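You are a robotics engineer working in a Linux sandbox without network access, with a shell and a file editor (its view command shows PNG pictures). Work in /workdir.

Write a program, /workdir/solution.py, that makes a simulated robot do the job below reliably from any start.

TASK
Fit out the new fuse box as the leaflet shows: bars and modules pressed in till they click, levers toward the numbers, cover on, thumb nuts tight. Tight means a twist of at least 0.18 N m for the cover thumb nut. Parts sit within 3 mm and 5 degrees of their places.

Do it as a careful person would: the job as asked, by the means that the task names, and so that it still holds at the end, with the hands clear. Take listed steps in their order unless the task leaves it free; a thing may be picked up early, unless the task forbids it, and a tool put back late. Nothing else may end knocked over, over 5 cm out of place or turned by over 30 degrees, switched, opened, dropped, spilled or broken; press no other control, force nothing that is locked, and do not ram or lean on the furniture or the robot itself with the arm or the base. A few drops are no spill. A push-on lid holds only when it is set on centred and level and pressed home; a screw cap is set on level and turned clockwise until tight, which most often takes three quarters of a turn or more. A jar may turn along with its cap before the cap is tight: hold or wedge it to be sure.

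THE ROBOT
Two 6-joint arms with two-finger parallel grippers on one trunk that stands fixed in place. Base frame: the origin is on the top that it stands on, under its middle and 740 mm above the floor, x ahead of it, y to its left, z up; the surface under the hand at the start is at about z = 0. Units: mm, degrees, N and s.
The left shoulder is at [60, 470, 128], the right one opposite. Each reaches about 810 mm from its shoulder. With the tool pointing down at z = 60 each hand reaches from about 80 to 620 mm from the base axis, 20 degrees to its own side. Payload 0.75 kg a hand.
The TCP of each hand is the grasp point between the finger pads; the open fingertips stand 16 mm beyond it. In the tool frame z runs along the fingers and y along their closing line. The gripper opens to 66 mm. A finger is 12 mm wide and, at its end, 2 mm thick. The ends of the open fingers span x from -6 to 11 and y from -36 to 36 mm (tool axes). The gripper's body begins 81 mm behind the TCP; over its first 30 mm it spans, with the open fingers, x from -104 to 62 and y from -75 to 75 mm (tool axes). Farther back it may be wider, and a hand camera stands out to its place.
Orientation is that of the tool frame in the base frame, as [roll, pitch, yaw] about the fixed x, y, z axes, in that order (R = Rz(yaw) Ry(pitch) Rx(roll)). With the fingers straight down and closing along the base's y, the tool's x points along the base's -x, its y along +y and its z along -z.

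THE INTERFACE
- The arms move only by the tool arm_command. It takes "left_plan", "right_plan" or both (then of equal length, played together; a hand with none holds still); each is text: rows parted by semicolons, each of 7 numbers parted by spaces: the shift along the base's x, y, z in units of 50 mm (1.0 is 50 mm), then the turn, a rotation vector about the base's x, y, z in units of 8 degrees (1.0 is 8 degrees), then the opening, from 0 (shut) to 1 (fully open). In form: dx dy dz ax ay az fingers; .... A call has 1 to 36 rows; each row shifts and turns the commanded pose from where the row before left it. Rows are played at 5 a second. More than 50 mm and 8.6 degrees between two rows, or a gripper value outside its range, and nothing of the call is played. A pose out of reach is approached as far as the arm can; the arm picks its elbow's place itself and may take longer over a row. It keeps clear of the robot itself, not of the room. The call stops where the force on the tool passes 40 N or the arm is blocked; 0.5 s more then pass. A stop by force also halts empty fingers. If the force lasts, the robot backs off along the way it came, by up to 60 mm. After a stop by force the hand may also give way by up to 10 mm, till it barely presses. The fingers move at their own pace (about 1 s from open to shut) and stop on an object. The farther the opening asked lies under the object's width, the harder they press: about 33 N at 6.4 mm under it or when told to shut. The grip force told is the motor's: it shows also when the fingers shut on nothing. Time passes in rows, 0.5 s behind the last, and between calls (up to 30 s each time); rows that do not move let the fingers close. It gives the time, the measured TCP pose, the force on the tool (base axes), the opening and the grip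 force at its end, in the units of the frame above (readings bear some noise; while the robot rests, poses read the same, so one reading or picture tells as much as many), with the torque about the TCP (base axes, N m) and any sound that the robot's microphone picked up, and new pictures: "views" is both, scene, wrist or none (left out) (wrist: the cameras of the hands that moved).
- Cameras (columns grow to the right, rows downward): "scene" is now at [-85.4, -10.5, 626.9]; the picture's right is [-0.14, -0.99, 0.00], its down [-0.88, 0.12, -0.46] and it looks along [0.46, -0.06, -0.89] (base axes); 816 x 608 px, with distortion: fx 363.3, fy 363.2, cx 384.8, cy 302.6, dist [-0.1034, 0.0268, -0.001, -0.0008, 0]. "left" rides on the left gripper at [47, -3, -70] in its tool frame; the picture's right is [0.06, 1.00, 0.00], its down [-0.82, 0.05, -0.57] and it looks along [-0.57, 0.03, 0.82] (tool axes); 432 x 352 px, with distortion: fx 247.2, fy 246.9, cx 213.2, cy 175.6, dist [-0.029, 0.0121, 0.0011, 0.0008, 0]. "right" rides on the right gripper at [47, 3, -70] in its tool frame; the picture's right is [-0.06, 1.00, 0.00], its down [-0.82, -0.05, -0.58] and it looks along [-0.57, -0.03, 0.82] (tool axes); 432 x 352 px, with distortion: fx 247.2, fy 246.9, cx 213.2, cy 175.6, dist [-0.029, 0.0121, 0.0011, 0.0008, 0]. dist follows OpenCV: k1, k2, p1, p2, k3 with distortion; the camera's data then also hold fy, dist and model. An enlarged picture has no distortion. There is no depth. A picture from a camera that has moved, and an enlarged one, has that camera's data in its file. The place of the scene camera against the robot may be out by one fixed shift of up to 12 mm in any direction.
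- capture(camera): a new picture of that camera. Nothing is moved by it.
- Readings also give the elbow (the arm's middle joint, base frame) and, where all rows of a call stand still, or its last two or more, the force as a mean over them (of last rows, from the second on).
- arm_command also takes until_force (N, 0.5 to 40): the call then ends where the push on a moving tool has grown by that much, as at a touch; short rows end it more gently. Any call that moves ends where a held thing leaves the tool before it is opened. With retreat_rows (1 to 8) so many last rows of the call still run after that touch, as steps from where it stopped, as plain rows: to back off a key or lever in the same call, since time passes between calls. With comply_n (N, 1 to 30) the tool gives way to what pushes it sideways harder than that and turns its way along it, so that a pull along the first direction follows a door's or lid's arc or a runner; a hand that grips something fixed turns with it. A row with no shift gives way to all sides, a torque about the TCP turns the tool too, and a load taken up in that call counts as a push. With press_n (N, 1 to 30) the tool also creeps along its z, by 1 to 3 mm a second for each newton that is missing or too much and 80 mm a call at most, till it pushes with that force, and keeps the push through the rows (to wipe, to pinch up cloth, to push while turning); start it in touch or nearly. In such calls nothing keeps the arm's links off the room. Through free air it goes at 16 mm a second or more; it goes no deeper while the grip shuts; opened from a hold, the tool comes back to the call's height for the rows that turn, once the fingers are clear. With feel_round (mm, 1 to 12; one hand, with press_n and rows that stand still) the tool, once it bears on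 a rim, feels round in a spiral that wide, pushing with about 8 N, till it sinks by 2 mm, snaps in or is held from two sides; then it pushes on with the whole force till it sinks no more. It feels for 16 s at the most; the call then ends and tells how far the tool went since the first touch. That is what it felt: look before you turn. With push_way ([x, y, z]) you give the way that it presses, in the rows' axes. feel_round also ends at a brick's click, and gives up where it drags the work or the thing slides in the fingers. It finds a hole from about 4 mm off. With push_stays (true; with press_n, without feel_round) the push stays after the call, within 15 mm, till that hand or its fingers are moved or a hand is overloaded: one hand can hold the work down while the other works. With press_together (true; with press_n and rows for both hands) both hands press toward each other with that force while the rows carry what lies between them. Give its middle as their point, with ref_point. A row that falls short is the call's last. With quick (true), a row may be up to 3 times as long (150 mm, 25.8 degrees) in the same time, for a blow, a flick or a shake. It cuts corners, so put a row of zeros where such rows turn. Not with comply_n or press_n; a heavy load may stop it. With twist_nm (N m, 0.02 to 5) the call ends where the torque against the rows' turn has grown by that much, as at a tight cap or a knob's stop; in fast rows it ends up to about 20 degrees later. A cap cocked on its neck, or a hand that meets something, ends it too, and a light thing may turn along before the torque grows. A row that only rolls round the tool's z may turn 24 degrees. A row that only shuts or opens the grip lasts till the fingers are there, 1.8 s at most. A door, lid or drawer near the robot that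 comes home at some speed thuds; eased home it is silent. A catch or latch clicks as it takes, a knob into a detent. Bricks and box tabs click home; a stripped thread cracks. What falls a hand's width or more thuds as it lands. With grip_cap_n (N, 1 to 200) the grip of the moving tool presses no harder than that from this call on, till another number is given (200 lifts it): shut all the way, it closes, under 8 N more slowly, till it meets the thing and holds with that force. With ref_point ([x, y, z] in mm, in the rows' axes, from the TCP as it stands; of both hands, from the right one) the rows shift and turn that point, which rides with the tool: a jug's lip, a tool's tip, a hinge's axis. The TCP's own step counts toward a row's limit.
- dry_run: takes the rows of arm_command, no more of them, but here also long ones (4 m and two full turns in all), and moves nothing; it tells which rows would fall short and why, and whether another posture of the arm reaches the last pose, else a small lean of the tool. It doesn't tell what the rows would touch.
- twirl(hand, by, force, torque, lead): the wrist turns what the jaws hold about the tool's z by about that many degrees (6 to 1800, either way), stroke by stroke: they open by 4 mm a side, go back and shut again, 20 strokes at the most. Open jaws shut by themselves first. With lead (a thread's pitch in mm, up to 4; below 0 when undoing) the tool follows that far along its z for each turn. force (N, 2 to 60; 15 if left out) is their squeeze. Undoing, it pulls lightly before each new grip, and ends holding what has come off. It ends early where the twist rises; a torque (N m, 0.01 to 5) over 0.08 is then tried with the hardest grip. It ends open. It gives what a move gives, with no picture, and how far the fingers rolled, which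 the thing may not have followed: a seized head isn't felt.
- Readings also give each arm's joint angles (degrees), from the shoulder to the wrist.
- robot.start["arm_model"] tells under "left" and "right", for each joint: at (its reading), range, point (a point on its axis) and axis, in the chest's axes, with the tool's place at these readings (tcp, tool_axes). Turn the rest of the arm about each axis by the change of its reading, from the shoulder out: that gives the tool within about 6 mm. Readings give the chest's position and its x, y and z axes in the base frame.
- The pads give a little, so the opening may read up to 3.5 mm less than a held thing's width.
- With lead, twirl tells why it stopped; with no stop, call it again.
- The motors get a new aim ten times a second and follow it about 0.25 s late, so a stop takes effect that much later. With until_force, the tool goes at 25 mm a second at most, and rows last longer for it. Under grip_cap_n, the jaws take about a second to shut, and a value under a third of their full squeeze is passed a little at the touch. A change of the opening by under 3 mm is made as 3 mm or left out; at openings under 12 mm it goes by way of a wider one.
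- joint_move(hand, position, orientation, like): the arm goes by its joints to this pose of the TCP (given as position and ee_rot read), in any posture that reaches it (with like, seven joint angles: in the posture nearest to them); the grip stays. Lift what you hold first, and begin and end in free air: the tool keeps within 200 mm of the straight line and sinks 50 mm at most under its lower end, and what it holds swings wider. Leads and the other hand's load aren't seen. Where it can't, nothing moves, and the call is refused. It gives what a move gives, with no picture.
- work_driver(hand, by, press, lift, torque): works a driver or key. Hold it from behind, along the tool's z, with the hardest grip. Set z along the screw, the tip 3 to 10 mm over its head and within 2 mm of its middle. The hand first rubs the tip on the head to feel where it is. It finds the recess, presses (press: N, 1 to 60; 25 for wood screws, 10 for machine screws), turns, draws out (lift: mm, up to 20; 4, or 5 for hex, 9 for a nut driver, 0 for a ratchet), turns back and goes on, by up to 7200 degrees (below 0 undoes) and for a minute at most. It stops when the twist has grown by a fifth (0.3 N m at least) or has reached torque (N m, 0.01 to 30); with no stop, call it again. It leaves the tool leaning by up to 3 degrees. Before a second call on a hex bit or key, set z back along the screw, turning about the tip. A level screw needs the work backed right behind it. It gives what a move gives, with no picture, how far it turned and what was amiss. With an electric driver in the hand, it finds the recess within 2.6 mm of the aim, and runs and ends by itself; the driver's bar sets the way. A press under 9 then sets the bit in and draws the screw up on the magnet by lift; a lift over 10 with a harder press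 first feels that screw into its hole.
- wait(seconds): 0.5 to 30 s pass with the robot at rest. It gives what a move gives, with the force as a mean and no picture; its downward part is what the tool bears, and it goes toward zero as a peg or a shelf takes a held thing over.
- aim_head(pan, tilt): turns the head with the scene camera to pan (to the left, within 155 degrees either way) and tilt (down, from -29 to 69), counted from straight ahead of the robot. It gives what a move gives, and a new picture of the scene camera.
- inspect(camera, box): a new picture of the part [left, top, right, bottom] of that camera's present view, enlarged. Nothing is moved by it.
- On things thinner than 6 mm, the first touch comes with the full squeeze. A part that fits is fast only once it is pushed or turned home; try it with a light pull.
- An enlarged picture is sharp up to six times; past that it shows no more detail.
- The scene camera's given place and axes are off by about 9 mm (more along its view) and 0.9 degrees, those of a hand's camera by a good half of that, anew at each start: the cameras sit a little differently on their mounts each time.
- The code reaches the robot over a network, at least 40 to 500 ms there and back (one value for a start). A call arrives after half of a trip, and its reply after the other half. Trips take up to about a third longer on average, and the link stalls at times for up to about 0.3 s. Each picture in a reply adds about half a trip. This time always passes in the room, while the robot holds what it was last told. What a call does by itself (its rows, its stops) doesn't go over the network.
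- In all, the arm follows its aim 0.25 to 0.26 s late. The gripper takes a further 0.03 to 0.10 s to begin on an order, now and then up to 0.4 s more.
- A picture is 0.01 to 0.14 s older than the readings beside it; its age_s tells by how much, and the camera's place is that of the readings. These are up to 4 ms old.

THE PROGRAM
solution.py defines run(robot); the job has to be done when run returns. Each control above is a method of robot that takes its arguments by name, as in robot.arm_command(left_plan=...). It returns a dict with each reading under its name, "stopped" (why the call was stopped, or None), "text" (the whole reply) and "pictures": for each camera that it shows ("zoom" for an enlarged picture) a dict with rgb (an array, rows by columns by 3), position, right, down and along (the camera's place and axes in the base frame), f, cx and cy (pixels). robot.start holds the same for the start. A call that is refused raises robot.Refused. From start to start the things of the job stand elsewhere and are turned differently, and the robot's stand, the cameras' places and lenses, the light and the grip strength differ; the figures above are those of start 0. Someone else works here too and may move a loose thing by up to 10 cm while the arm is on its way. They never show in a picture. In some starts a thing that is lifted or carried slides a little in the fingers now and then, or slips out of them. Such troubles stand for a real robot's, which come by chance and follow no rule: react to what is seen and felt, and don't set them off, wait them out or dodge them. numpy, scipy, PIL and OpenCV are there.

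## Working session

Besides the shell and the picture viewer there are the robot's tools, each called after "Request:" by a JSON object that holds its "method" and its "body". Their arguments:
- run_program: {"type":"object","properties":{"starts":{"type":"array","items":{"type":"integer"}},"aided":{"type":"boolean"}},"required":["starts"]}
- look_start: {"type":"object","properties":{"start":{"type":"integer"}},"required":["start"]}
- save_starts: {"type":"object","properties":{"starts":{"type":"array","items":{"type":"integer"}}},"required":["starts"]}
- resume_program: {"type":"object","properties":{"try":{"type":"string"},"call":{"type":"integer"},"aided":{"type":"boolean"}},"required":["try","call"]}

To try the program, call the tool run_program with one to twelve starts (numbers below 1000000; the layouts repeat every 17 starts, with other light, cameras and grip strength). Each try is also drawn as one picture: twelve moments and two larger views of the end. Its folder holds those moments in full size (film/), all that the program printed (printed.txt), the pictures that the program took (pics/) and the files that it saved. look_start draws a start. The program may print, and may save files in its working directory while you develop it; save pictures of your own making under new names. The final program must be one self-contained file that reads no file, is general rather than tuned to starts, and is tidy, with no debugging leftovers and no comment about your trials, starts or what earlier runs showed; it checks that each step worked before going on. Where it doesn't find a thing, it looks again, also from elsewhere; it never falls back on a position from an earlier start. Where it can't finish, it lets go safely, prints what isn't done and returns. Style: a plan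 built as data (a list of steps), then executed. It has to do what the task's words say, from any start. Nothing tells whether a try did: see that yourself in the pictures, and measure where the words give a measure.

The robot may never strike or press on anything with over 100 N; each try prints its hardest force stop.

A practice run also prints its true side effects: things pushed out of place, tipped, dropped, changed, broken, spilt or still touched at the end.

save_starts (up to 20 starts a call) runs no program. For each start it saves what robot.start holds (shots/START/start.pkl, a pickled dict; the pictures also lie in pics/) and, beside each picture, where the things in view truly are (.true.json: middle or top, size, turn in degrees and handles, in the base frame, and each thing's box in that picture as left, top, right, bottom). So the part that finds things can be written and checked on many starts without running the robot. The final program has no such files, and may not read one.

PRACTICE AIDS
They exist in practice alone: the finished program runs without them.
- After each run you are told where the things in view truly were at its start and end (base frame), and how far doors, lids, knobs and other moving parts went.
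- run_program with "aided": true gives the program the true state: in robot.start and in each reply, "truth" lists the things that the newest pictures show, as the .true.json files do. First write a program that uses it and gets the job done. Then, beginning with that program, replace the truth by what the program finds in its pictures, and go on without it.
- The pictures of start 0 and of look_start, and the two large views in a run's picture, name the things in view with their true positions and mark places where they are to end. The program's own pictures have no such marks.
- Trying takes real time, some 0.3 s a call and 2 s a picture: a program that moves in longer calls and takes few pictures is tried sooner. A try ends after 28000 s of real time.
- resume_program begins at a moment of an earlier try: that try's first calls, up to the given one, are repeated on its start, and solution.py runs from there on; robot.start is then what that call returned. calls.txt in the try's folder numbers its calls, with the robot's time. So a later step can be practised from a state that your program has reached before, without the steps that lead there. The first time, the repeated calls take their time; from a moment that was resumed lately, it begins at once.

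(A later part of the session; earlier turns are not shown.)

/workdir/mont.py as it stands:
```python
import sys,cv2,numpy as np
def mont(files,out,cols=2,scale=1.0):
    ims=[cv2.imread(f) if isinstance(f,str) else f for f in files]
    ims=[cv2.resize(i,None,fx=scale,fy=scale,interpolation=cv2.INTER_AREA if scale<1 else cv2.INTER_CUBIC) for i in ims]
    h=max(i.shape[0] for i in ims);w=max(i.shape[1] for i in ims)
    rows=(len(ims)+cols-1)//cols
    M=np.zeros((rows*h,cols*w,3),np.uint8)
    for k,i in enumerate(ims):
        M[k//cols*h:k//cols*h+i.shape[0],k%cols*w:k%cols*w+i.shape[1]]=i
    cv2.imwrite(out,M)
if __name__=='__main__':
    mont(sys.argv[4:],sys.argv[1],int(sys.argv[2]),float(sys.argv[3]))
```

```bash
cd /workdir; cat src/i_job.py
```

```text
# ---------------------------------------------------------------------------
# The job
# ---------------------------------------------------------------------------

@dataclass
class Load:
    """A part in a hand, its pose in the tool's frame, and its shape as the hand's camera sees it."""
    step: Step
    grip: Grip
    in_hand: np.ndarray
    shape: Shape

    @property
    def askew(self):
        """Whether it has slid too far in the fingers to be pressed home."""
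        slide = inverse(self.in_hand) @ inverse(self.grip.T)
        tips = apply(self.grip.T, FINGER_END)
        return size(apply(slide, tips) - tips) > 5.5 or size(difference(slide, np.eye(4))[3:]) > 10


class Job:
    def __init__(self, robot):
        self.robot, self.arms = robot, [Arm(robot, hand) for hand in SHOULDERS]
        self.table = Table(robot, self.arms)
        self.failed_grips, self.caught, self.seen_base = [], [], None

    # Getting to know the table

    def prepare(self):
        table = self.table
        park(self.arms)
        base = self.find_base()
        calibration = Calibration(table, base)
        calibration.solve()
        self.survey()
        room = table.room()
        for arm in self.arms:
            calibration.measure(arm, room)
            park([arm], room)
        note("calibrated", calibration.values, table.base[:3, 3])
        self.survey()

    def find_base(self):
        for effort, pan in itertools.product((2, 4), self.table.pans):
            self.table.face(pan)
            fit = self.table.find(BASE, effort=effort)
            if fit:
                return fit
        raise Trouble("the base is not found")

    def survey(self):
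        table, views = self.table, []
        table.leaflets = []
        for pan in table.pans:
            table.face(pan)
            table.find_leaflets()
            table.find_parts([step for step in PLAN if step not in table.seated and (not views or step not in table.loose)])
            views.append(table.view)
            note("survey", pan, len(table.leaflets), view=table.view, draw=table.things() + [(LEAFLET.shape, T) for T in table.leaflets])
        table.map_clutter(views)
        table.face(table.pans[0])

    def look_again(self, step, caught):
        """Has the head find the base and the loose parts anew, since something is not as it was."""
        table, held = self.table, [arm.load.step for arm in self.arms if arm.load]
        park(self.arms, table.room())
        table.face(table.pans[0])
        before = table.loose.pop(step, None)
        table.follow_base()
        wanted = [other for other in PLAN if other not in table.seated + held]
        there = NO_FIT if held else table.find_at_seat(step)
        if caught or there.quality > GOOD_MATCH:
            table.loose[step] = there.T if there.quality > GOOD_MATCH else table.base @ step.seat
            wanted.remove(step)
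        elif before is not None:
            table.loose[step] = before
        for pan in table.pans:
            table.face(pan)
            table.find_parts(wanted, strays=True)
            wanted = [other for other in wanted if other not in table.loose]
            note("again", pan, [step.name for step in wanted], view=table.view, draw=table.things())
            if not wanted:
                break

    # Moving parts

    def hover(self, arm, tools, room):
        """Goes to the first of these poses that the arm can reach."""
        park([other for other in self.arms if other is not arm], room)
        postures = joints_for(arm.shoulder, tools)
        margins = joint_margin(postures)
        if margins.max() < -2:
            raise Trouble("the place is out of reach")
        arm.follow(passage(arm, room, postures[np.argmax(margins >= min(2, margins.max()))]), 2)

    def rise(self, arm, height):
        tool = arm.tool
        heights = np.arange(height, 0, -5.0)
        heights = heights[joint_margin(joints_for(arm.shoulder, raised(tool, heights))) > -3]
        if len(heights):
            arm.glide(raised(tool, heights[0]), rest=0)

    def sight_loose(self, arm, step, T, doubt):
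        """The pose of a loose part near T, as the hand's camera sees it."""
        view, _ = arm.look()
        kind, tool = step.kind, view.T @ inverse(arm.mount)
        others = [(shape, P) for shape, P in self.table.things(step) if in_line(view, shape, P, kind.shape, T)]
        others.append((fingers(round(arm.width)), tool))
        if kind.lies_flat(T):
            level, upright_nut = moved(T, 0.6 * difference(kind.levelled(T), T)), kind is NUT and abs(T[2, 2]) > 0.5
            near, far = (sight(view, kind.shape, level, spreads(d, d, 0.8, 0.35, 0.35, 0.2 if upright_nut else 0.7 * d), others, tries)
                         for d, tries in ((doubt, 1), (9, 2)))
        else:
            near, far = (sight(view, kind.shape, T, anyhow(kind, T, 0.7 * d, d), others, 2) for d in (doubt, 9))
        fit = far if far.quality > 1.12 * near.quality else near
        colours = colour_match(view, kind.shape, fit.T, others)
        note("loose", step.name, near.quality, far.quality, colours, difference(fit.T, T), view=view, draw=[(kind.shape, fit.T), others[-1]])
        if fit.quality * np.sqrt(max(colours, 0.25)) < 0.24:
            raise Trouble("it is not where it was seen")
        return fit.T

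    def sight_load(self, arm, view, others=(), play=1.0):
        """Sees how the part sits in the hand. It is taken to have slid only where that fits the picture much better."""
        load, tool = arm.load, view.T @ inverse(arm.mount)
        if not arm.holds:
            raise Trouble("it is not between the fingers")
        T, others = tool @ load.in_hand, [(fingers(round(arm.width)), tool), *others]
        kept, slid = (np.linalg.inv(swayed(apply(tool, FINGER_END), T, spreads(*errors, axes=tool)))
                      for errors in (play * np.array([0.6, 0.5, 0.6, 0.4, 0.7, 0.4]), (3.5, 0.6, 3.5, 0.8, 7, 0.8)))
        near = fit_edges(view, load.shape, T, kept, others, (round(3 * play), 2, 2))
        far = sight(view, load.shape, T, slid, others, 2 if near.quality > 0.45 else 5)
        fit = far if far.quality > max(1.2 * near.quality, 0.38) else near
        note("load", near.quality, far.quality, arm.width, difference(inverse(tool) @ fit.T, load.in_hand), view=view, draw=[(load.shape, fit.T), others[0]])
        if size(difference(fit.T, T)) > 0.7:
            T, load.in_hand = fit.T, inverse(tool) @ fit.T
        return T

    def pick(self, step, arm, grip):
        """Closes the fingers on a loose part, unless it turns out to lie otherwise than the grip was chosen for."""
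        table, kind, shape = self.table, step.kind, step.kind.shape
        planned, arm.opening = table.loose[step], grip.opening
        tools = grip.before(planned, np.array([40.0, 34] if grip.spare else [90.0, 75, 60, 45, 35]))
        seen = apply(inverse(tools @ arm.mount), apply(planned, shape.middle)[None])[:, 0]
        in_view = np.r_[size(seen[:-1, :2]) < 0.55 * seen[:-1, 2], True]
        self.hover(arm, tools[in_view], table.room())
        T = self.sight_loose(arm, step, planned, 5)
        table.loose[step] = kind.levelled(T) if kind.lies_flat(T) else T
        if size(difference(T, planned)) > 8:
            return False
        self.failed_grips.append(grip)
        for distance, doubt in ((28, 2), (10, 1.5), (0, 1.5)):
            arm.reach(grip.before(T, distance), 2.5 if distance > 10 else 1.3)
            note("at", distance, difference(arm.tool, grip.before(T, distance)), arm.reply[arm.hand + "_force"])
            if grip.beside and not distance:
                arm.glide(T @ shift(z=-1.2) @ grip.T, step=2, rest=2)
            T = self.sight_loose(arm, step, T, doubt)
        off = difference(inverse(arm.tool) @ T, inverse(grip.T))
        note("grip", off)
        if size(off[:3]) > 4.5:
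            raise Trouble("the fingers are not at it")
        arm.set_opening(0)
        arm.load, arm.caught = Load(step, grip, moved(inverse(grip.T), off * (1, 0, 1, 0, 1, 0)), shape), False
        del table.loose[step]
        view, _ = arm.look()
        T = self.sight_load(arm, view, [(table.box, table.base)], 1.7 if kind.lies_flat(T) else 3)
        arm.load.shape = as_seen(view, shape, T, [(fingers(round(arm.width)), T @ inverse(arm.load.in_hand))])
        self.failed_grips.pop()
        return True

    def let_go(self, arm, height):
        """Opens the fingers and draws them off the part."""
        grip = arm.load.grip
        arm.set_opening(min(grip.opening, WIDEST_RELEASE))
        arm.load = None
        arm.glide(arm.tool @ shift(z=-35) if grip.spare else raised(arm.tool, 25), step=12, rest=0)
        self.rise(arm, height - 25)

    def set_down(self, arm, T):
        load, table = arm.load, self.table
        self.hover(arm, raised(T @ inverse(load.in_hand), np.array([70.0, 55, 40])), table.room())
        self.sight_load(arm, arm.look()[0])
        tool = T @ inverse(load.in_hand)
        arm.reach(raised(tool, 10), 2.5)
        arm.glide(raised(tool, -3), step=4, touching=True)
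        note("down", difference(arm.tool, tool), arm.reply[arm.hand + "_force"])
        arm.bear(apply(arm.tool, FINGER_END), 1.0, (0.5, 1))
        table.loose[load.step] = T
        self.let_go(arm, 35)
        table.loose[load.step] = load.step.kind.levelled(self.sight_loose(arm, load.step, T, 3))
        self.rise(arm, 45)

    def fetch(self, step):
        """Brings the part, by way of other places if need be, into a hand that can seat it.

        Gives the arm, the seat on the base, and whether the part sits in its guides already."""
        table = self.table
        for _ in range(9):
            held, start, seat = any(arm.load for arm in self.arms), table.loose.get(step), table.base @ step.seat
            if not held and start is None:
                raise Trouble("it is not found")
            guided = not held and step.within_guides(inverse(table.base) @ start)
            if guided:
                leg = seating_leg(self.arms, step, seat, table.room(step))
                table.loose[step] = raised(leg.to, start[2, 3] - seat[2, 3])
            else:
                leg = route(self.arms, step, start, seat, table.room(step), self.failed_grips)
            note("leg", step.name, leg.arm.hand, held or (leg.grip.spare and ("spare", leg.grip.width)) or step.kind.grips.index(leg.grip), leg.cost, leg.final, guided, leg.to[:3, 3], leg.to[2, :3])
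            if not held and not self.pick(step, leg.arm, leg.grip):
                continue
            if not held and not guided:
                self.rise(leg.arm, 85)
                self.sight_load(leg.arm, leg.arm.look()[0])
            if leg.final:
                return leg.arm, inverse(table.base) @ leg.to, guided
            self.set_down(leg.arm, leg.to)
        raise Trouble("it does not get nearer to its seat")

    # Seating parts

    def sight_base(self, arm, view, doubt, others):
        """The base's pose as the hand's camera sees it. It stands on the table, so its height and tilt are well known."""
        table, tool = self.table, view.T @ inverse(arm.mount)
        others = [(fingers(round(arm.width)), tool), *others]
        expected = moved(self.seen_base, 0.4 * difference(BASE.levelled(self.seen_base), self.seen_base))
        prior = spreads(doubt, doubt, 0.9, 0.25, 0.25, doubt / 3)
        fit = fit_edges(view, table.box, expected, prior, others, (4, 2, 2))
        if doubt > 2 or fit.quality < 0.35:
            fit = max(fit, sight(view, table.box, expected, spreads(5, 5, 1.2, 0.3, 0.3, 2), others, 2), key=lambda fit: fit.quality)
        note("base", fit.quality, difference(fit.T, self.seen_base), view=view, draw=[(table.box, fit.T), *others])
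        if fit.quality < 0.25:
            raise Trouble("the base is not where it was seen")
        self.seen_base = fit.T

    def offset(self, arm, seat, doubt=1.2):
        """How far the held part is off its seat, in the base's axes."""
        view, _ = arm.look()
        part = self.sight_load(arm, view, [(self.table.box, self.seen_base)])
        self.sight_base(arm, view, doubt, [(arm.load.shape, part)])
        return difference(inverse(self.seen_base) @ part, seat)

    def over_seat(self, arm, seat, x, z):
        """The tool's pose that holds the part that far from its seat."""
        return self.seen_base @ shift(x, 0, z) @ seat @ inverse(arm.load.in_hand)

    def line_up(self, arm, seat, x, z, within):
        for _ in range(4):
            if arm.load.askew:
                raise Trouble("it has slid in the fingers")
            arm.glide(self.over_seat(arm, seat, x, z), rest=2, step=15)
            off = self.offset(arm, seat) - (x, 0, z, 0, 0, 0)
            note("line", x, z, off)
            if size(off[:2]) < within and abs(off[2]) < 4 and size(off[3:]) < 1.5:
                break

    def approach(self, arm, seat):
        """Brings the held part over its seat, or beside it where it has a neighbour."""
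        table, way = self.table, arm.load.step.fastening
        self.hover(arm, self.over_seat(arm, seat, way.beside, way.over + np.array([12.0, 6, 0])), table.room())
        off = self.offset(arm, seat, 3)
        note("hover", off)
        if size(off[:2] - (way.beside, 0)) > 2.5 or size(off[3:]) > 1.5:
            self.line_up(arm, seat, way.beside, way.over, 2.5)
        self.line_up(arm, seat, way.beside * 0.7, way.stages[0], 3.0)

    def lower(self, arm, seat):
        """Lets the part down into its guides; tells whether it has found them."""
        way = arm.load.step.fastening
        self.line_up(arm, seat, way.beside * 0.15, way.stages[1], 1.6)
        arm.glide(*(self.over_seat(arm, seat, -0.04 * way.beside, z) for z in (way.stages[1] - 3, way.resting - 2)),
                  step=4, rest=2, touching=True, until_force=16)
        off = self.offset(arm, seat)
        note("lowered", off, arm.reply[arm.hand + "_force"], arm.caught, bool(arm.reply["stopped"]))
        return arm.caught or (off[2] < way.guided + 3 * (np.abs(off[:2]).max() < 1.0) and size(off[:2]) < 3.5)

    def click_in(self, arm, seat):
        """Presses the part harder and harder till it clicks; tells whether it is home."""
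        height = np.inf
        for force in (10, 14, 18, 22, 27, 32, 36):
            arm.press(apply(self.seen_base, seat[:3, 3]), force)
            off = self.offset(arm, seat)
            note("pressed", force, arm.caught, off, arm.reply[arm.hand + "_force"])
            if arm.caught and (off[2] < 1.2 or height - 0.3 < off[2] < 2.5):
                return True
            if not arm.caught and (size(off[3:]) > 5 or (force > 20 and off[2] > arm.load.step.fastening.guided)):
                return False
            height = off[2]
        return off[2] < 1.2

    def lay_on(self, arm, seat):
        """Bears lightly on the cover; tells whether it lies flat on its posts."""
        arm.press(apply(arm.tool, FINGER_END), 5)
        off = self.offset(arm, seat)
        note("laid", off)
        return off[2] < 2.0 and size(off[3:5]) < 1.5

    def screw_on(self, arm, seat):
        """Turns the nut stroke by stroke till it is down and has withstood the twist in two grips running."""
        load, stops = arm.load, 0
        angles, arm.caught = np.arange(6.0, load.step.fastening.stroke + 1, 6.0), True
        for stroke in range(24):
            off = difference(inverse(self.seen_base) @ arm.tool @ load.in_hand, seat)
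            nut, press = self.seen_base @ shift(*off[:3]) @ seat, 2.0 if off[2] > load.step.fastening.resting - 1 else 0.5
            way = raised(nut, -PITCH * angles / 360 - press) @ turn(2, -angles) @ inverse(load.in_hand)
            reply = arm.follow(joints_for(arm.shoulder, way), 2, touching=True, twist_nm=TWIST)
            stops = stops + 1 if "torque" in (reply["stopped"] or "") and arm.holds else 0
            turned = size(difference(arm.tool @ load.in_hand, nut)[3:])
            note("stroke", stroke, off[2], turned, reply["stopped"], reply[arm.hand + "_force"], reply[arm.hand + "_moment"], arm.width)
            if stops >= 2 and off[2] < 1.8:
                return True
            arm.set_opening(load.grip.opening)
            if turned > angles[0]:
                back = raised(nut, 1.0) @ turn(2, angles[0] - angles[angles < turned][::-1]) @ inverse(load.in_hand)
                arm.follow(joints_for(arm.shoulder, back), 2)
            self.close_on(arm, seat, nut)
        raise Trouble("it does not get tight")

    def close_on(self, arm, seat, T):
        """Takes hold of a part that sits at its seat."""
        load = arm.load
        for _ in range(2):
            T = self.sight_seated(arm, load.step, seat, T)
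            arm.reach(T @ load.grip.T, 1.3)
        load.in_hand = inverse(arm.tool) @ T
        arm.set_opening(0)

    def sight_seated(self, arm, step, seat, T):
        """The pose of a part that was let go at or just over its seat."""
        view, _ = arm.look()
        tool, before = view.T @ inverse(arm.mount), self.seen_base
        self.sight_base(arm, view, 1.2, [(step.kind.shape, T)])
        T = self.seen_base @ shift(z=difference(inverse(before) @ T, seat)[2]) @ seat
        others = [(self.table.box, self.seen_base), (fingers(round(arm.width)), tool)]
        fit = sight(view, step.kind.shape, T, spreads(1, 1, 1.5, 0.5, 1.5, 0.5, axes=self.seen_base), others)
        colours = colour_match(view, step.kind.shape, fit.T, others)
        note("on seat", step.name, fit.quality, colours, difference(inverse(self.seen_base) @ fit.T, seat), view=view, draw=[(step.kind.shape, fit.T)])
        if fit.quality * np.sqrt(max(colours, 0.25)) < 0.24 or not step.within_guides(inverse(self.seen_base) @ fit.T):
            raise Trouble("it is not at its seat")
        return fit.T

    def install(self, step):
        table, way, aside = self.table, step.fastening, 0.0
        arm, seat, guided = self.fetch(step)
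        self.seen_base = table.base
        if guided:
            arm.caught = step in self.caught
            self.offset(arm, seat, 3)
        else:
            self.approach(arm, seat)
            arm.caught = False
            guided = self.lower(arm, seat)
        for _ in range(5):
            if guided and getattr(self, way.action)(arm, seat):
                return self.leave(arm, seat)
            if arm.caught:
                break
            aside -= way.dodge * np.clip(difference(inverse(self.seen_base) @ arm.tool @ arm.load.in_hand, seat)[4], -1, 1)
            arm.glide(raised(arm.tool, way.stages[1] - way.resting), step=8)
            guided = self.lower(arm, shift(aside) @ seat)
        raise Trouble("it does not go home")

    def leave(self, arm, seat):
        """Lets go of a fastened part and sees that it stays home."""
        table, step = self.table, arm.load.step
        self.caught += [step] * arm.caught
        self.let_go(arm, 45)
        off = difference(inverse(self.seen_base) @ self.sight_seated(arm, step, seat, self.seen_base @ seat), seat)
        if off[2] > 3.6:
            raise Trouble("it stands proud of its seat")
        table.base = BASE.levelled(moved(table.base, 0.5 * difference(self.seen_base, table.base)))
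        table.seated.append(step)
        self.rise(arm, 30)

    def withdraw(self):
        """Draws the hands up. A part that has caught is let go of, never pulled at; tells whether there was one."""
        caught = [arm.load.step for arm in self.arms if arm.load and arm.caught and arm.holds]
        self.caught += caught
        for arm in self.arms:
            if arm.load and (arm.caught or not arm.holds):
                arm.set_opening(min(arm.load.grip.opening, WIDEST_RELEASE))
                arm.load = None
            if arm.tool[2, 3] < 170:
                self.rise(arm, 180 - arm.tool[2, 3])
        return bool(caught)

    def carry_out(self, step):
        self.failed_grips = []
        for attempt in range(8):
            try:
                if attempt:
                    self.look_again(step, self.withdraw())
                return self.install(step)
            except (Trouble, self.robot.Refused) as trouble:
                reason = trouble
                note("TROUBLE", step.name, str(trouble))
        raise Trouble(f"the {step.name} is not fitted: {reason}")

    def finish(self):
        """Sets down what is still held and draws the hands clear."""
        self.withdraw()
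        for arm in self.arms:
            if arm.load:
                room, grip = self.table.room(), replace(arm.load.grip, T=inverse(arm.load.in_hand))
                places, cramped = resting_places(arm.load.step.kind, room, 1200)
                self.set_down(arm, places[np.argmin(grip_costs(arm, grip, places, room, 70) + cramped)])
        park(self.arms, self.table.room())


def run(robot):
    job = Job(robot)
    try:
        job.prepare()
        for step in PLAN:
            job.carry_out(step)
    except (Trouble, robot.Refused) as trouble:
        print(f"Stopped: {trouble}. Not done: {', '.join(step.name for step in PLAN if step not in job.table.seated)}.")
    try:
        job.finish()
    except (Trouble, robot.Refused) as trouble:
        print(f"The hands are not parked: {trouble}.")
```

```bash
cd /workdir; ls runs/033_start92 | head -20; cd runs/033_start92; python ../../mont.py /workdir/view/m.png 3 1.3 n0846.jpg n0858.jpg n0864.jpg n0865.jpg n0868.jpg n0869.jpg; cd ../..; ./lga 033_start92 825 850 | cut -c1-200; grep -n "" runs/033_start92/replies.txt | sed -n '1058,1068p' | cut -c1-500
```

```text
calls.txt
film
film.png
log.txt
n0015.jpg
n0015.pkl
n0016.jpg
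n0016.pkl
n0017.jpg
n0017.pkl
n0018.jpg
n0018.pkl
n0019.jpg
n0019.pkl
n0020.jpg
n0020.pkl
n0021.jpg
n0021.pkl
n0022.jpg
n0022.pkl
825 c1015 t1439 STATE 11 call 1015
826 c1016 t1439 TRUTH first thumb nut [ -54.4  193.4  -74.2   -0.    -0.  -149. ] [246. -38.]
827 c1016 t1439 leg second thumb nut left 14 20.88 False False [  84.1 -122.8    0. ] [0. 0. 1.]
828 c1018 t1444 loose second thumb nut 0.70 0.70 0.82 [ 3.1  1.2 -1.9  0.4 -0.2 -0. ]
829 c1019 t1446 at 28 [ 0.5 -0.5  1.6  0.   0.2 -0.1] [0.2, -0.4, 1.5]
830 c1020 t1446 loose second thumb nut 0.68 0.69 0.85 [-0.   0.2  0.6  0.4 -0.3  0. ]
831 c1021 t1448 at 10 [-0.8  0.1  0.5 -0.1 -0.2 -0.3] [-0.1, 0.0, 0.4]
832 c1022 t1448 loose second thumb nut 0.68 0.68 0.86 [ 0.3 -0.   0.2 -0.  -0.1  0. ]
833 c1023 t1450 at 0 [-0.2 -0.2 -0.5  0.1  0.2  0. ] [-0.1, -1.1, 1.9]
834 c1024 t1450 loose second thumb nut 0.69 0.69 0.90 [ 0.2  0.5  0.3  0.  -0.   0. ]
835 c1024 t1450 grip [ 0.5  0.1 -1.  -0.2  0.1  0.1]
836 c1026 t1451 load 0.62 0.61 24.60 [-1.   0.  -0.1 -0.3  0.3 -0.1]
837 c1028 t1453 load 0.83 0.83 24.60 [-0.1  0.1  0.2 -0.1 -0.1  0. ]
838 c1030 t1459 load 0.80 0.80 24.60 [-0.2  0.   0.3  0.1 -0.3 -0. ]
839 c1032 t1463 down [-0.3 -2.   1.6 -0.6  0.2  0. ] [0.0, 0.8, 9.0]
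840 c1037 t1468 loose second thumb nut 0.63 0.29 0.82 [ 0.5 -1.9  0.7  0.2  0.1  0. ]
841 c1038 t1469 leg second thumb nut right 30 0.63 True False [ 182.5 -133.8   74.2] [0. 0. 1.]
842 c1041 t1481 loose second thumb nut 0.66 0.67 0.87 [-0.7  0.5 -0.9  0.   0.  -0. ]
843 c1042 t1483 at 28 [-0.6 -0.5 -0.1  0.1 -0.1 -0.5] [0.3, 0.8, 1.4]
844 c1043 t1483 loose second thumb nut 0.58 0.58 0.86 [-0.6  0.3  0.9  0.2 -0.1 -0. ]
845 c1044 t1485 at 10 [-0.1 -0.1 -0.8 -0.1  0.  -0.2] [0.2, -0.5, 1.2]
846 c1045 t1485 loose second thumb nut 0.57 0.56 0.89 [-0.   0.2 -0.1 -0.  -0.2  0. ]
847 c1046 t1486 at 0 [-0.1  0.1  0.1 -0.1  0.2  0.1] [0.2, 0.0, 2.3]
848 c1047 t1486 loose second thumb nut 0.55 0.55 0.90 [-0.3 -0.3  0.3 -0.   0.1  0. ]
849 c1047 t1486 grip [-0.1 -0.4 -0.2 -0.1 -0.1  0.1]
850 c1049 t1488 load 0.43 0.51 23.80 [ 0.3 -0.2  0.   0.2 -0.6 -0. ]
1058:right_mean force: [0.26, 0.49, 0.09]
1059:right_moment: [0.01, -0.01, -0.04]
1060:right_gripper_width: 39.8
1061:right_finger_force: 0.1
1062:right_joint angles: [-10.6, -35.0, 0.0, 112.0, -4.4, 35.0, 103.0]
1063:right_elbow: [-61.1, -447.0, 408.1]
1064:left joints allow a turn about the tool's z of: [130.0, -210.0]
1065:chest position: [-0.0, 0.0, 127.8]
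1066:chest axes: [[1.0, 0.0, 0.0], [0.0, 1.0, 0.0], [0.0, 0.0, 1.0]]
1067:head pan, tilt: [-2.2, 59.9]
1068:c170 arm_command {'left_plan': 4}
```

View /workdir/view/m.png

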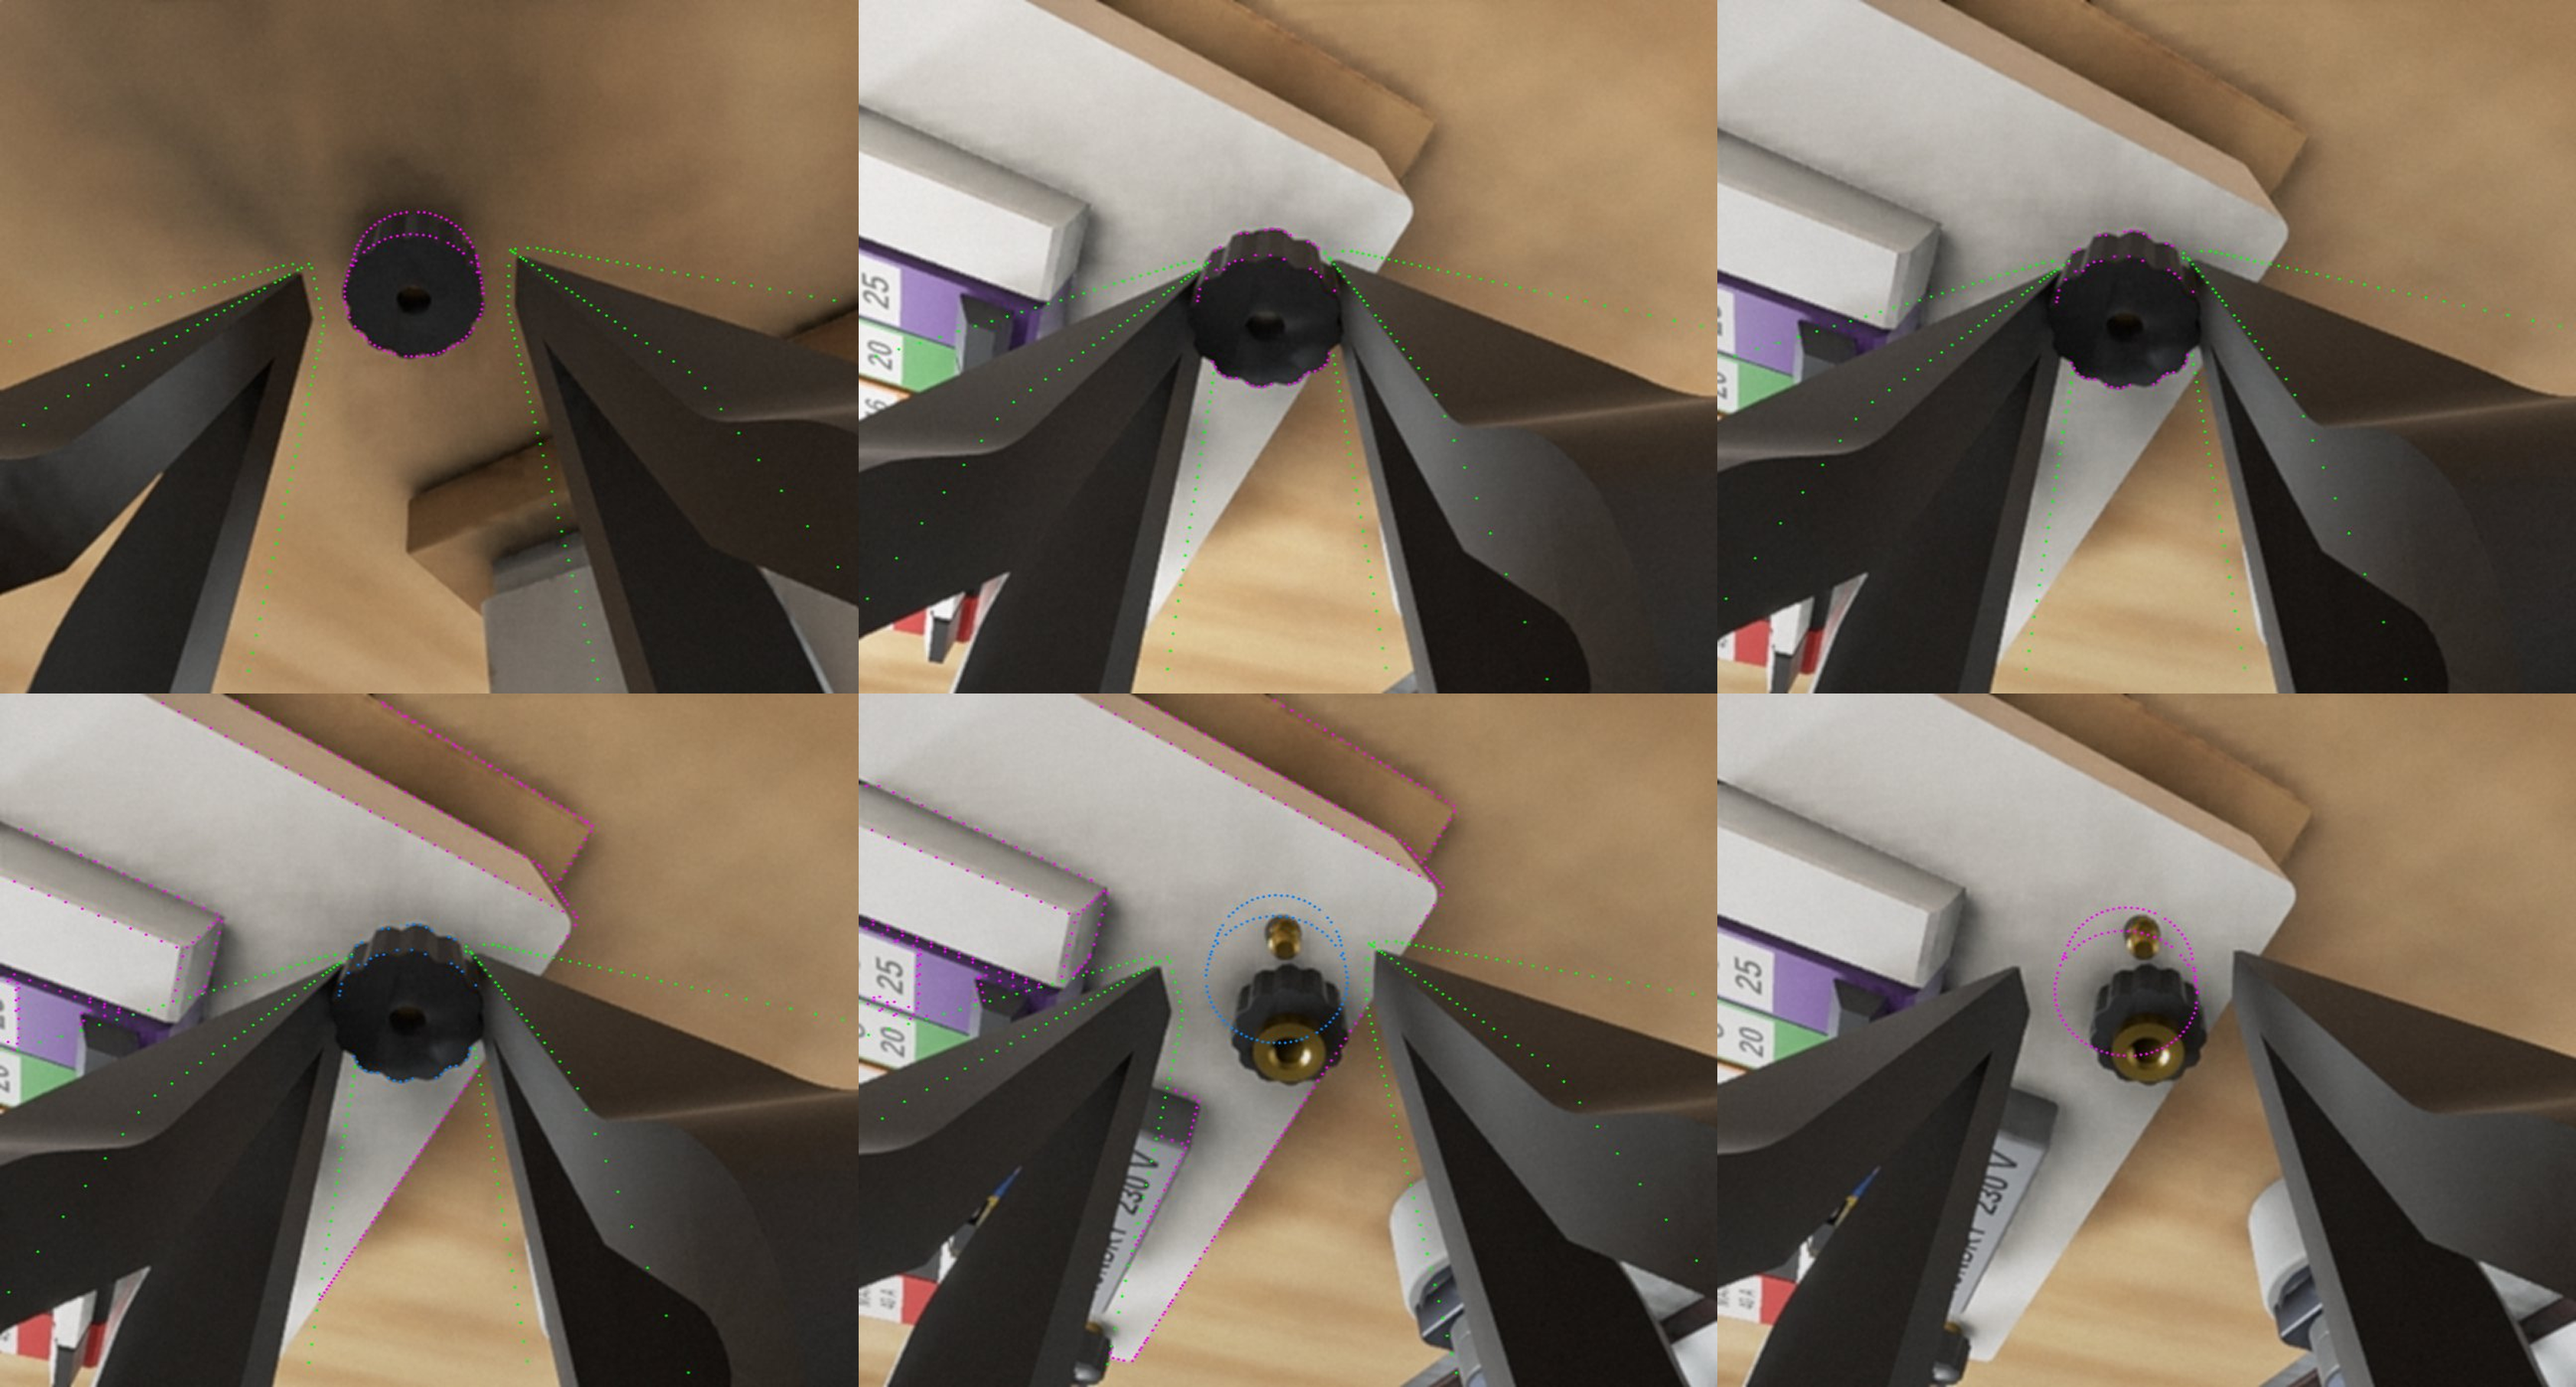

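```bash
cd /workdir; for r in runs/03[0-3]_start* runs/02[6-9]_start*; do [ -f $r/log.txt ] || continue; grep -B1 -A14 "stroke 0 " $r/log.txt | grep -E "lowered|stroke [01] |on seat" | cut -d' ' -f4- | cut -c1-110 | sed "s|^|$(basename $r) |"; done | grep -v "on seat" | head -120
```

```text
033_start103 lowered [ 1.7  0.3  7.   0.1  0.4 -0. ] [-1.3, -3.3, 14.6] False False
033_start103 stroke 0 6.79 179.49 None [1.6, 5.4, 0.3] [-0.11, -0.24, 0.0] 24.40
033_start103 stroke 1 4.71 179.50 None [3.1, 7.9, 0.9] [-0.01, -0.12, 0.01] 24.10
033_start103 lowered [-0.3 -0.5  5.5  0.5  0.8 -0.2] [-1.8, -0.8, 11.5] False False
033_start103 stroke 0 5.11 179.80 None [-2.6, -0.2, 7.1] [-0.04, 0.23, 0.02] 23.80
033_start103 stroke 1 5.52 179.43 None [1.2, 3.4, 4.8] [-0.07, -0.05, 0.01] 23.80
033_start105 lowered [ 0.2  0.6  5.   0.1 -0.4 -0.1] [-3.6, -3.0, 12.9] False False
033_start105 stroke 0 5.35 179.88 None [2.5, 0.9, 2.4] [-0.14, 0.3, 0.0] 23.80
033_start105 stroke 1 4.86 179.31 None [2.7, 2.9, 2.0] [-0.19, -0.03, 0.08] 23.80
033_start105 lowered [-0.3  0.4  4.8  0.   0.1  0.2] [0.6, -0.9, 8.9] False False
033_start105 stroke 0 5.04 179.98 None [1.3, -3.8, -2.1] [0.1, -0.07, 0.01] 24.50
033_start105 stroke 1 4.25 179.71 None [3.4, -7.0, -0.5] [0.25, -0.02, 0.02] 24.50
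033_start106 lowered [ 0.4 -0.3  6.6 -0.2  0.4 -0.2] [-0.2, -3.1, 11.7] False False
033_start106 stroke 0 6.76 179.66 None [-0.9, 0.0, 1.0] [0.0, 0.19, 0.03] 23.90
033_start106 stroke 1 5.26 179.71 None [0.7, 4.7, -0.2] [-0.3, 0.13, 0.01] 23.90
033_start106 lowered [ 0.6 -0.9  5.8 -0.3  0.4 -0.4] [0.4, 0.4, 0.6] False True
033_start106 stroke 0 5.75 179.62 None [-0.2, 1.6, -2.7] [0.02, -0.17, 0.01] 23.90
033_start106 stroke 1 5.71 179.42 None [4.0, 7.1, 0.4] [0.09, 0.06, 0.03] 23.90
033_start77 lowered [-0.1 -0.4  4.4  0.3 -0.6 -0.1] [-0.4, -0.5, 11.5] False False
033_start77 stroke 0 4.48 179.69 None [2.2, 3.6, -0.8] [-0.01, 0.0, -0.01] 24.90
033_start77 stroke 1 4.69 179.94 None [1.8, 2.2, 1.1] [-0.11, 0.3, 0.0] 24.60
033_start77 lowered [-0.3  0.1  5.8 -1.1  0.5  0. ] [-1.2, 2.0, 10.8] False False
033_start77 stroke 0 6.21 179.47 None [2.7, -2.6, 0.9] [-0.02, 0.07, 0.04] 23.80
033_start77 stroke 1 6.02 179.54 None [3.7, -4.0, 1.2] [0.09, 0.14, 0.0] 23.80
033_start92 lowered [ 0.5  0.9  8.1 15.5 -8.8 -0.5] [-0.7, 1.7, 9.4] False False
033_start92 stroke 0 8.16 179.95 None [-0.7, -2.9, 1.1] [0.27, 0.04, 0.05] 23.80
033_start92 stroke 1 5.54 179.46 None [1.9, -3.7, 3.0] [0.35, -0.02, 0.06] 23.80
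033_start92 lowered [-0.4 -1.2  4.9  0.3  0.7  0.1] [0.1, -0.2, -3.7] False True
033_start92 stroke 0 4.78 179.80 None [1.6, 1.4, -0.4] [-0.03, 0.04, 0.0] 23.80
033_start92 lowered [-0.  -0.4  5.1 -0.5  0.2 -0.1] [0.0, -0.8, 9.4] False False
033_start92 stroke 0 4.93 179.97 None [1.7, 2.9, 0.4] [-0.27, 0.16, -0.05] 23.80
033_start92 stroke 1 5.58 179.70 None [3.2, 6.3, -1.9] [-0.12, 0.15, 0.01] 23.80
027_start19 lowered [-0.4  0.1  5.5  0.2  0.2 -0.2] [0.8, 3.1, 12.4] False
027_start19 stroke 0 180.00 None [1.7, -2.8, -1.4] [-0.07, 0.1, 0.02] 23.80
027_start19 stroke 1 179.71 None [1.9, -6.1, 1.5] [0.23, 0.06, 0.01] 23.80
028_start57 lowered [ 0.5 -0.3  5.3  0.1  0.2  0.5] [-0.8, -1.7, 13.1] False
028_start57 stroke 0 4.94 179.92 None [2.5, -0.9, 6.9] [-0.1, 0.03, 0.03] 23.90
028_start57 stroke 1 6.09 179.86 None [-1.2, -0.3, 5.9] [0.07, 0.1, 0.05] 23.90
028_start57 lowered [ 0.9 -1.   5.7 -1.1  0.  -0.4] [1.1, 0.7, 6.6] False
028_start57 stroke 0 5.66 179.26 None [-3.1, -1.5, 3.0] [0.19, -0.1, 0.04] 23.90
028_start57 stroke 1 5.45 179.96 None [4.7, 3.2, 1.3] [-0.21, 0.03, 0.03] 23.90
029_start59 lowered [ 0.3 -0.3  4.   0.5 -0.2 -0.4] [1.0, -1.3, 8.7] False False
029_start59 stroke 0 4.13 179.87 None [0.6, -3.2, -2.0] [0.28, -0.18, -0.01] 23.70
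029_start59 stroke 1 3.92 179.52 None [0.5, -2.2, -0.6] [0.19, 0.08, 0.08] 23.90
029_start59 lowered [ 0.1 -0.1  5.5  0.4 -0.5 -0.1] [-1.1, -3.4, 11.2] False False
029_start59 stroke 0 5.30 179.46 None [-1.7, -5.8, 5.5] [0.01, 0.13, 0.07] 23.70
029_start59 stroke 1 6.08 179.67 None [1.8, 3.4, 2.9] [-0.32, 0.04, 0.05] 23.90
029_start63 lowered [-0.1 -0.1  5.4  0.   0.2 -0.1] [-1.0, 3.4, 13.8] False False
029_start63 stroke 0 5.30 179.97 None [2.4, -5.9, -3.1] [-0.05, -0.03, 0.06] 23.80
029_start63 stroke 1 4.57 179.78 None [0.0, -2.0, 2.1] [0.17, 0.16, 0.02] 23.80
029_start63 lowered [-0.4 -0.2  5.5 -2.  -1.3  0.1] [0.5, -0.8, 9.8] False False
029_start63 stroke 0 5.60 179.41 None [-0.2, 2.6, 1.6] [0.11, 0.07, 0.04] 23.80
029_start63 stroke 1 5.44 179.66 None [2.7, -6.5, 0.8] [0.32, 0.05, 0.03] 23.80
```

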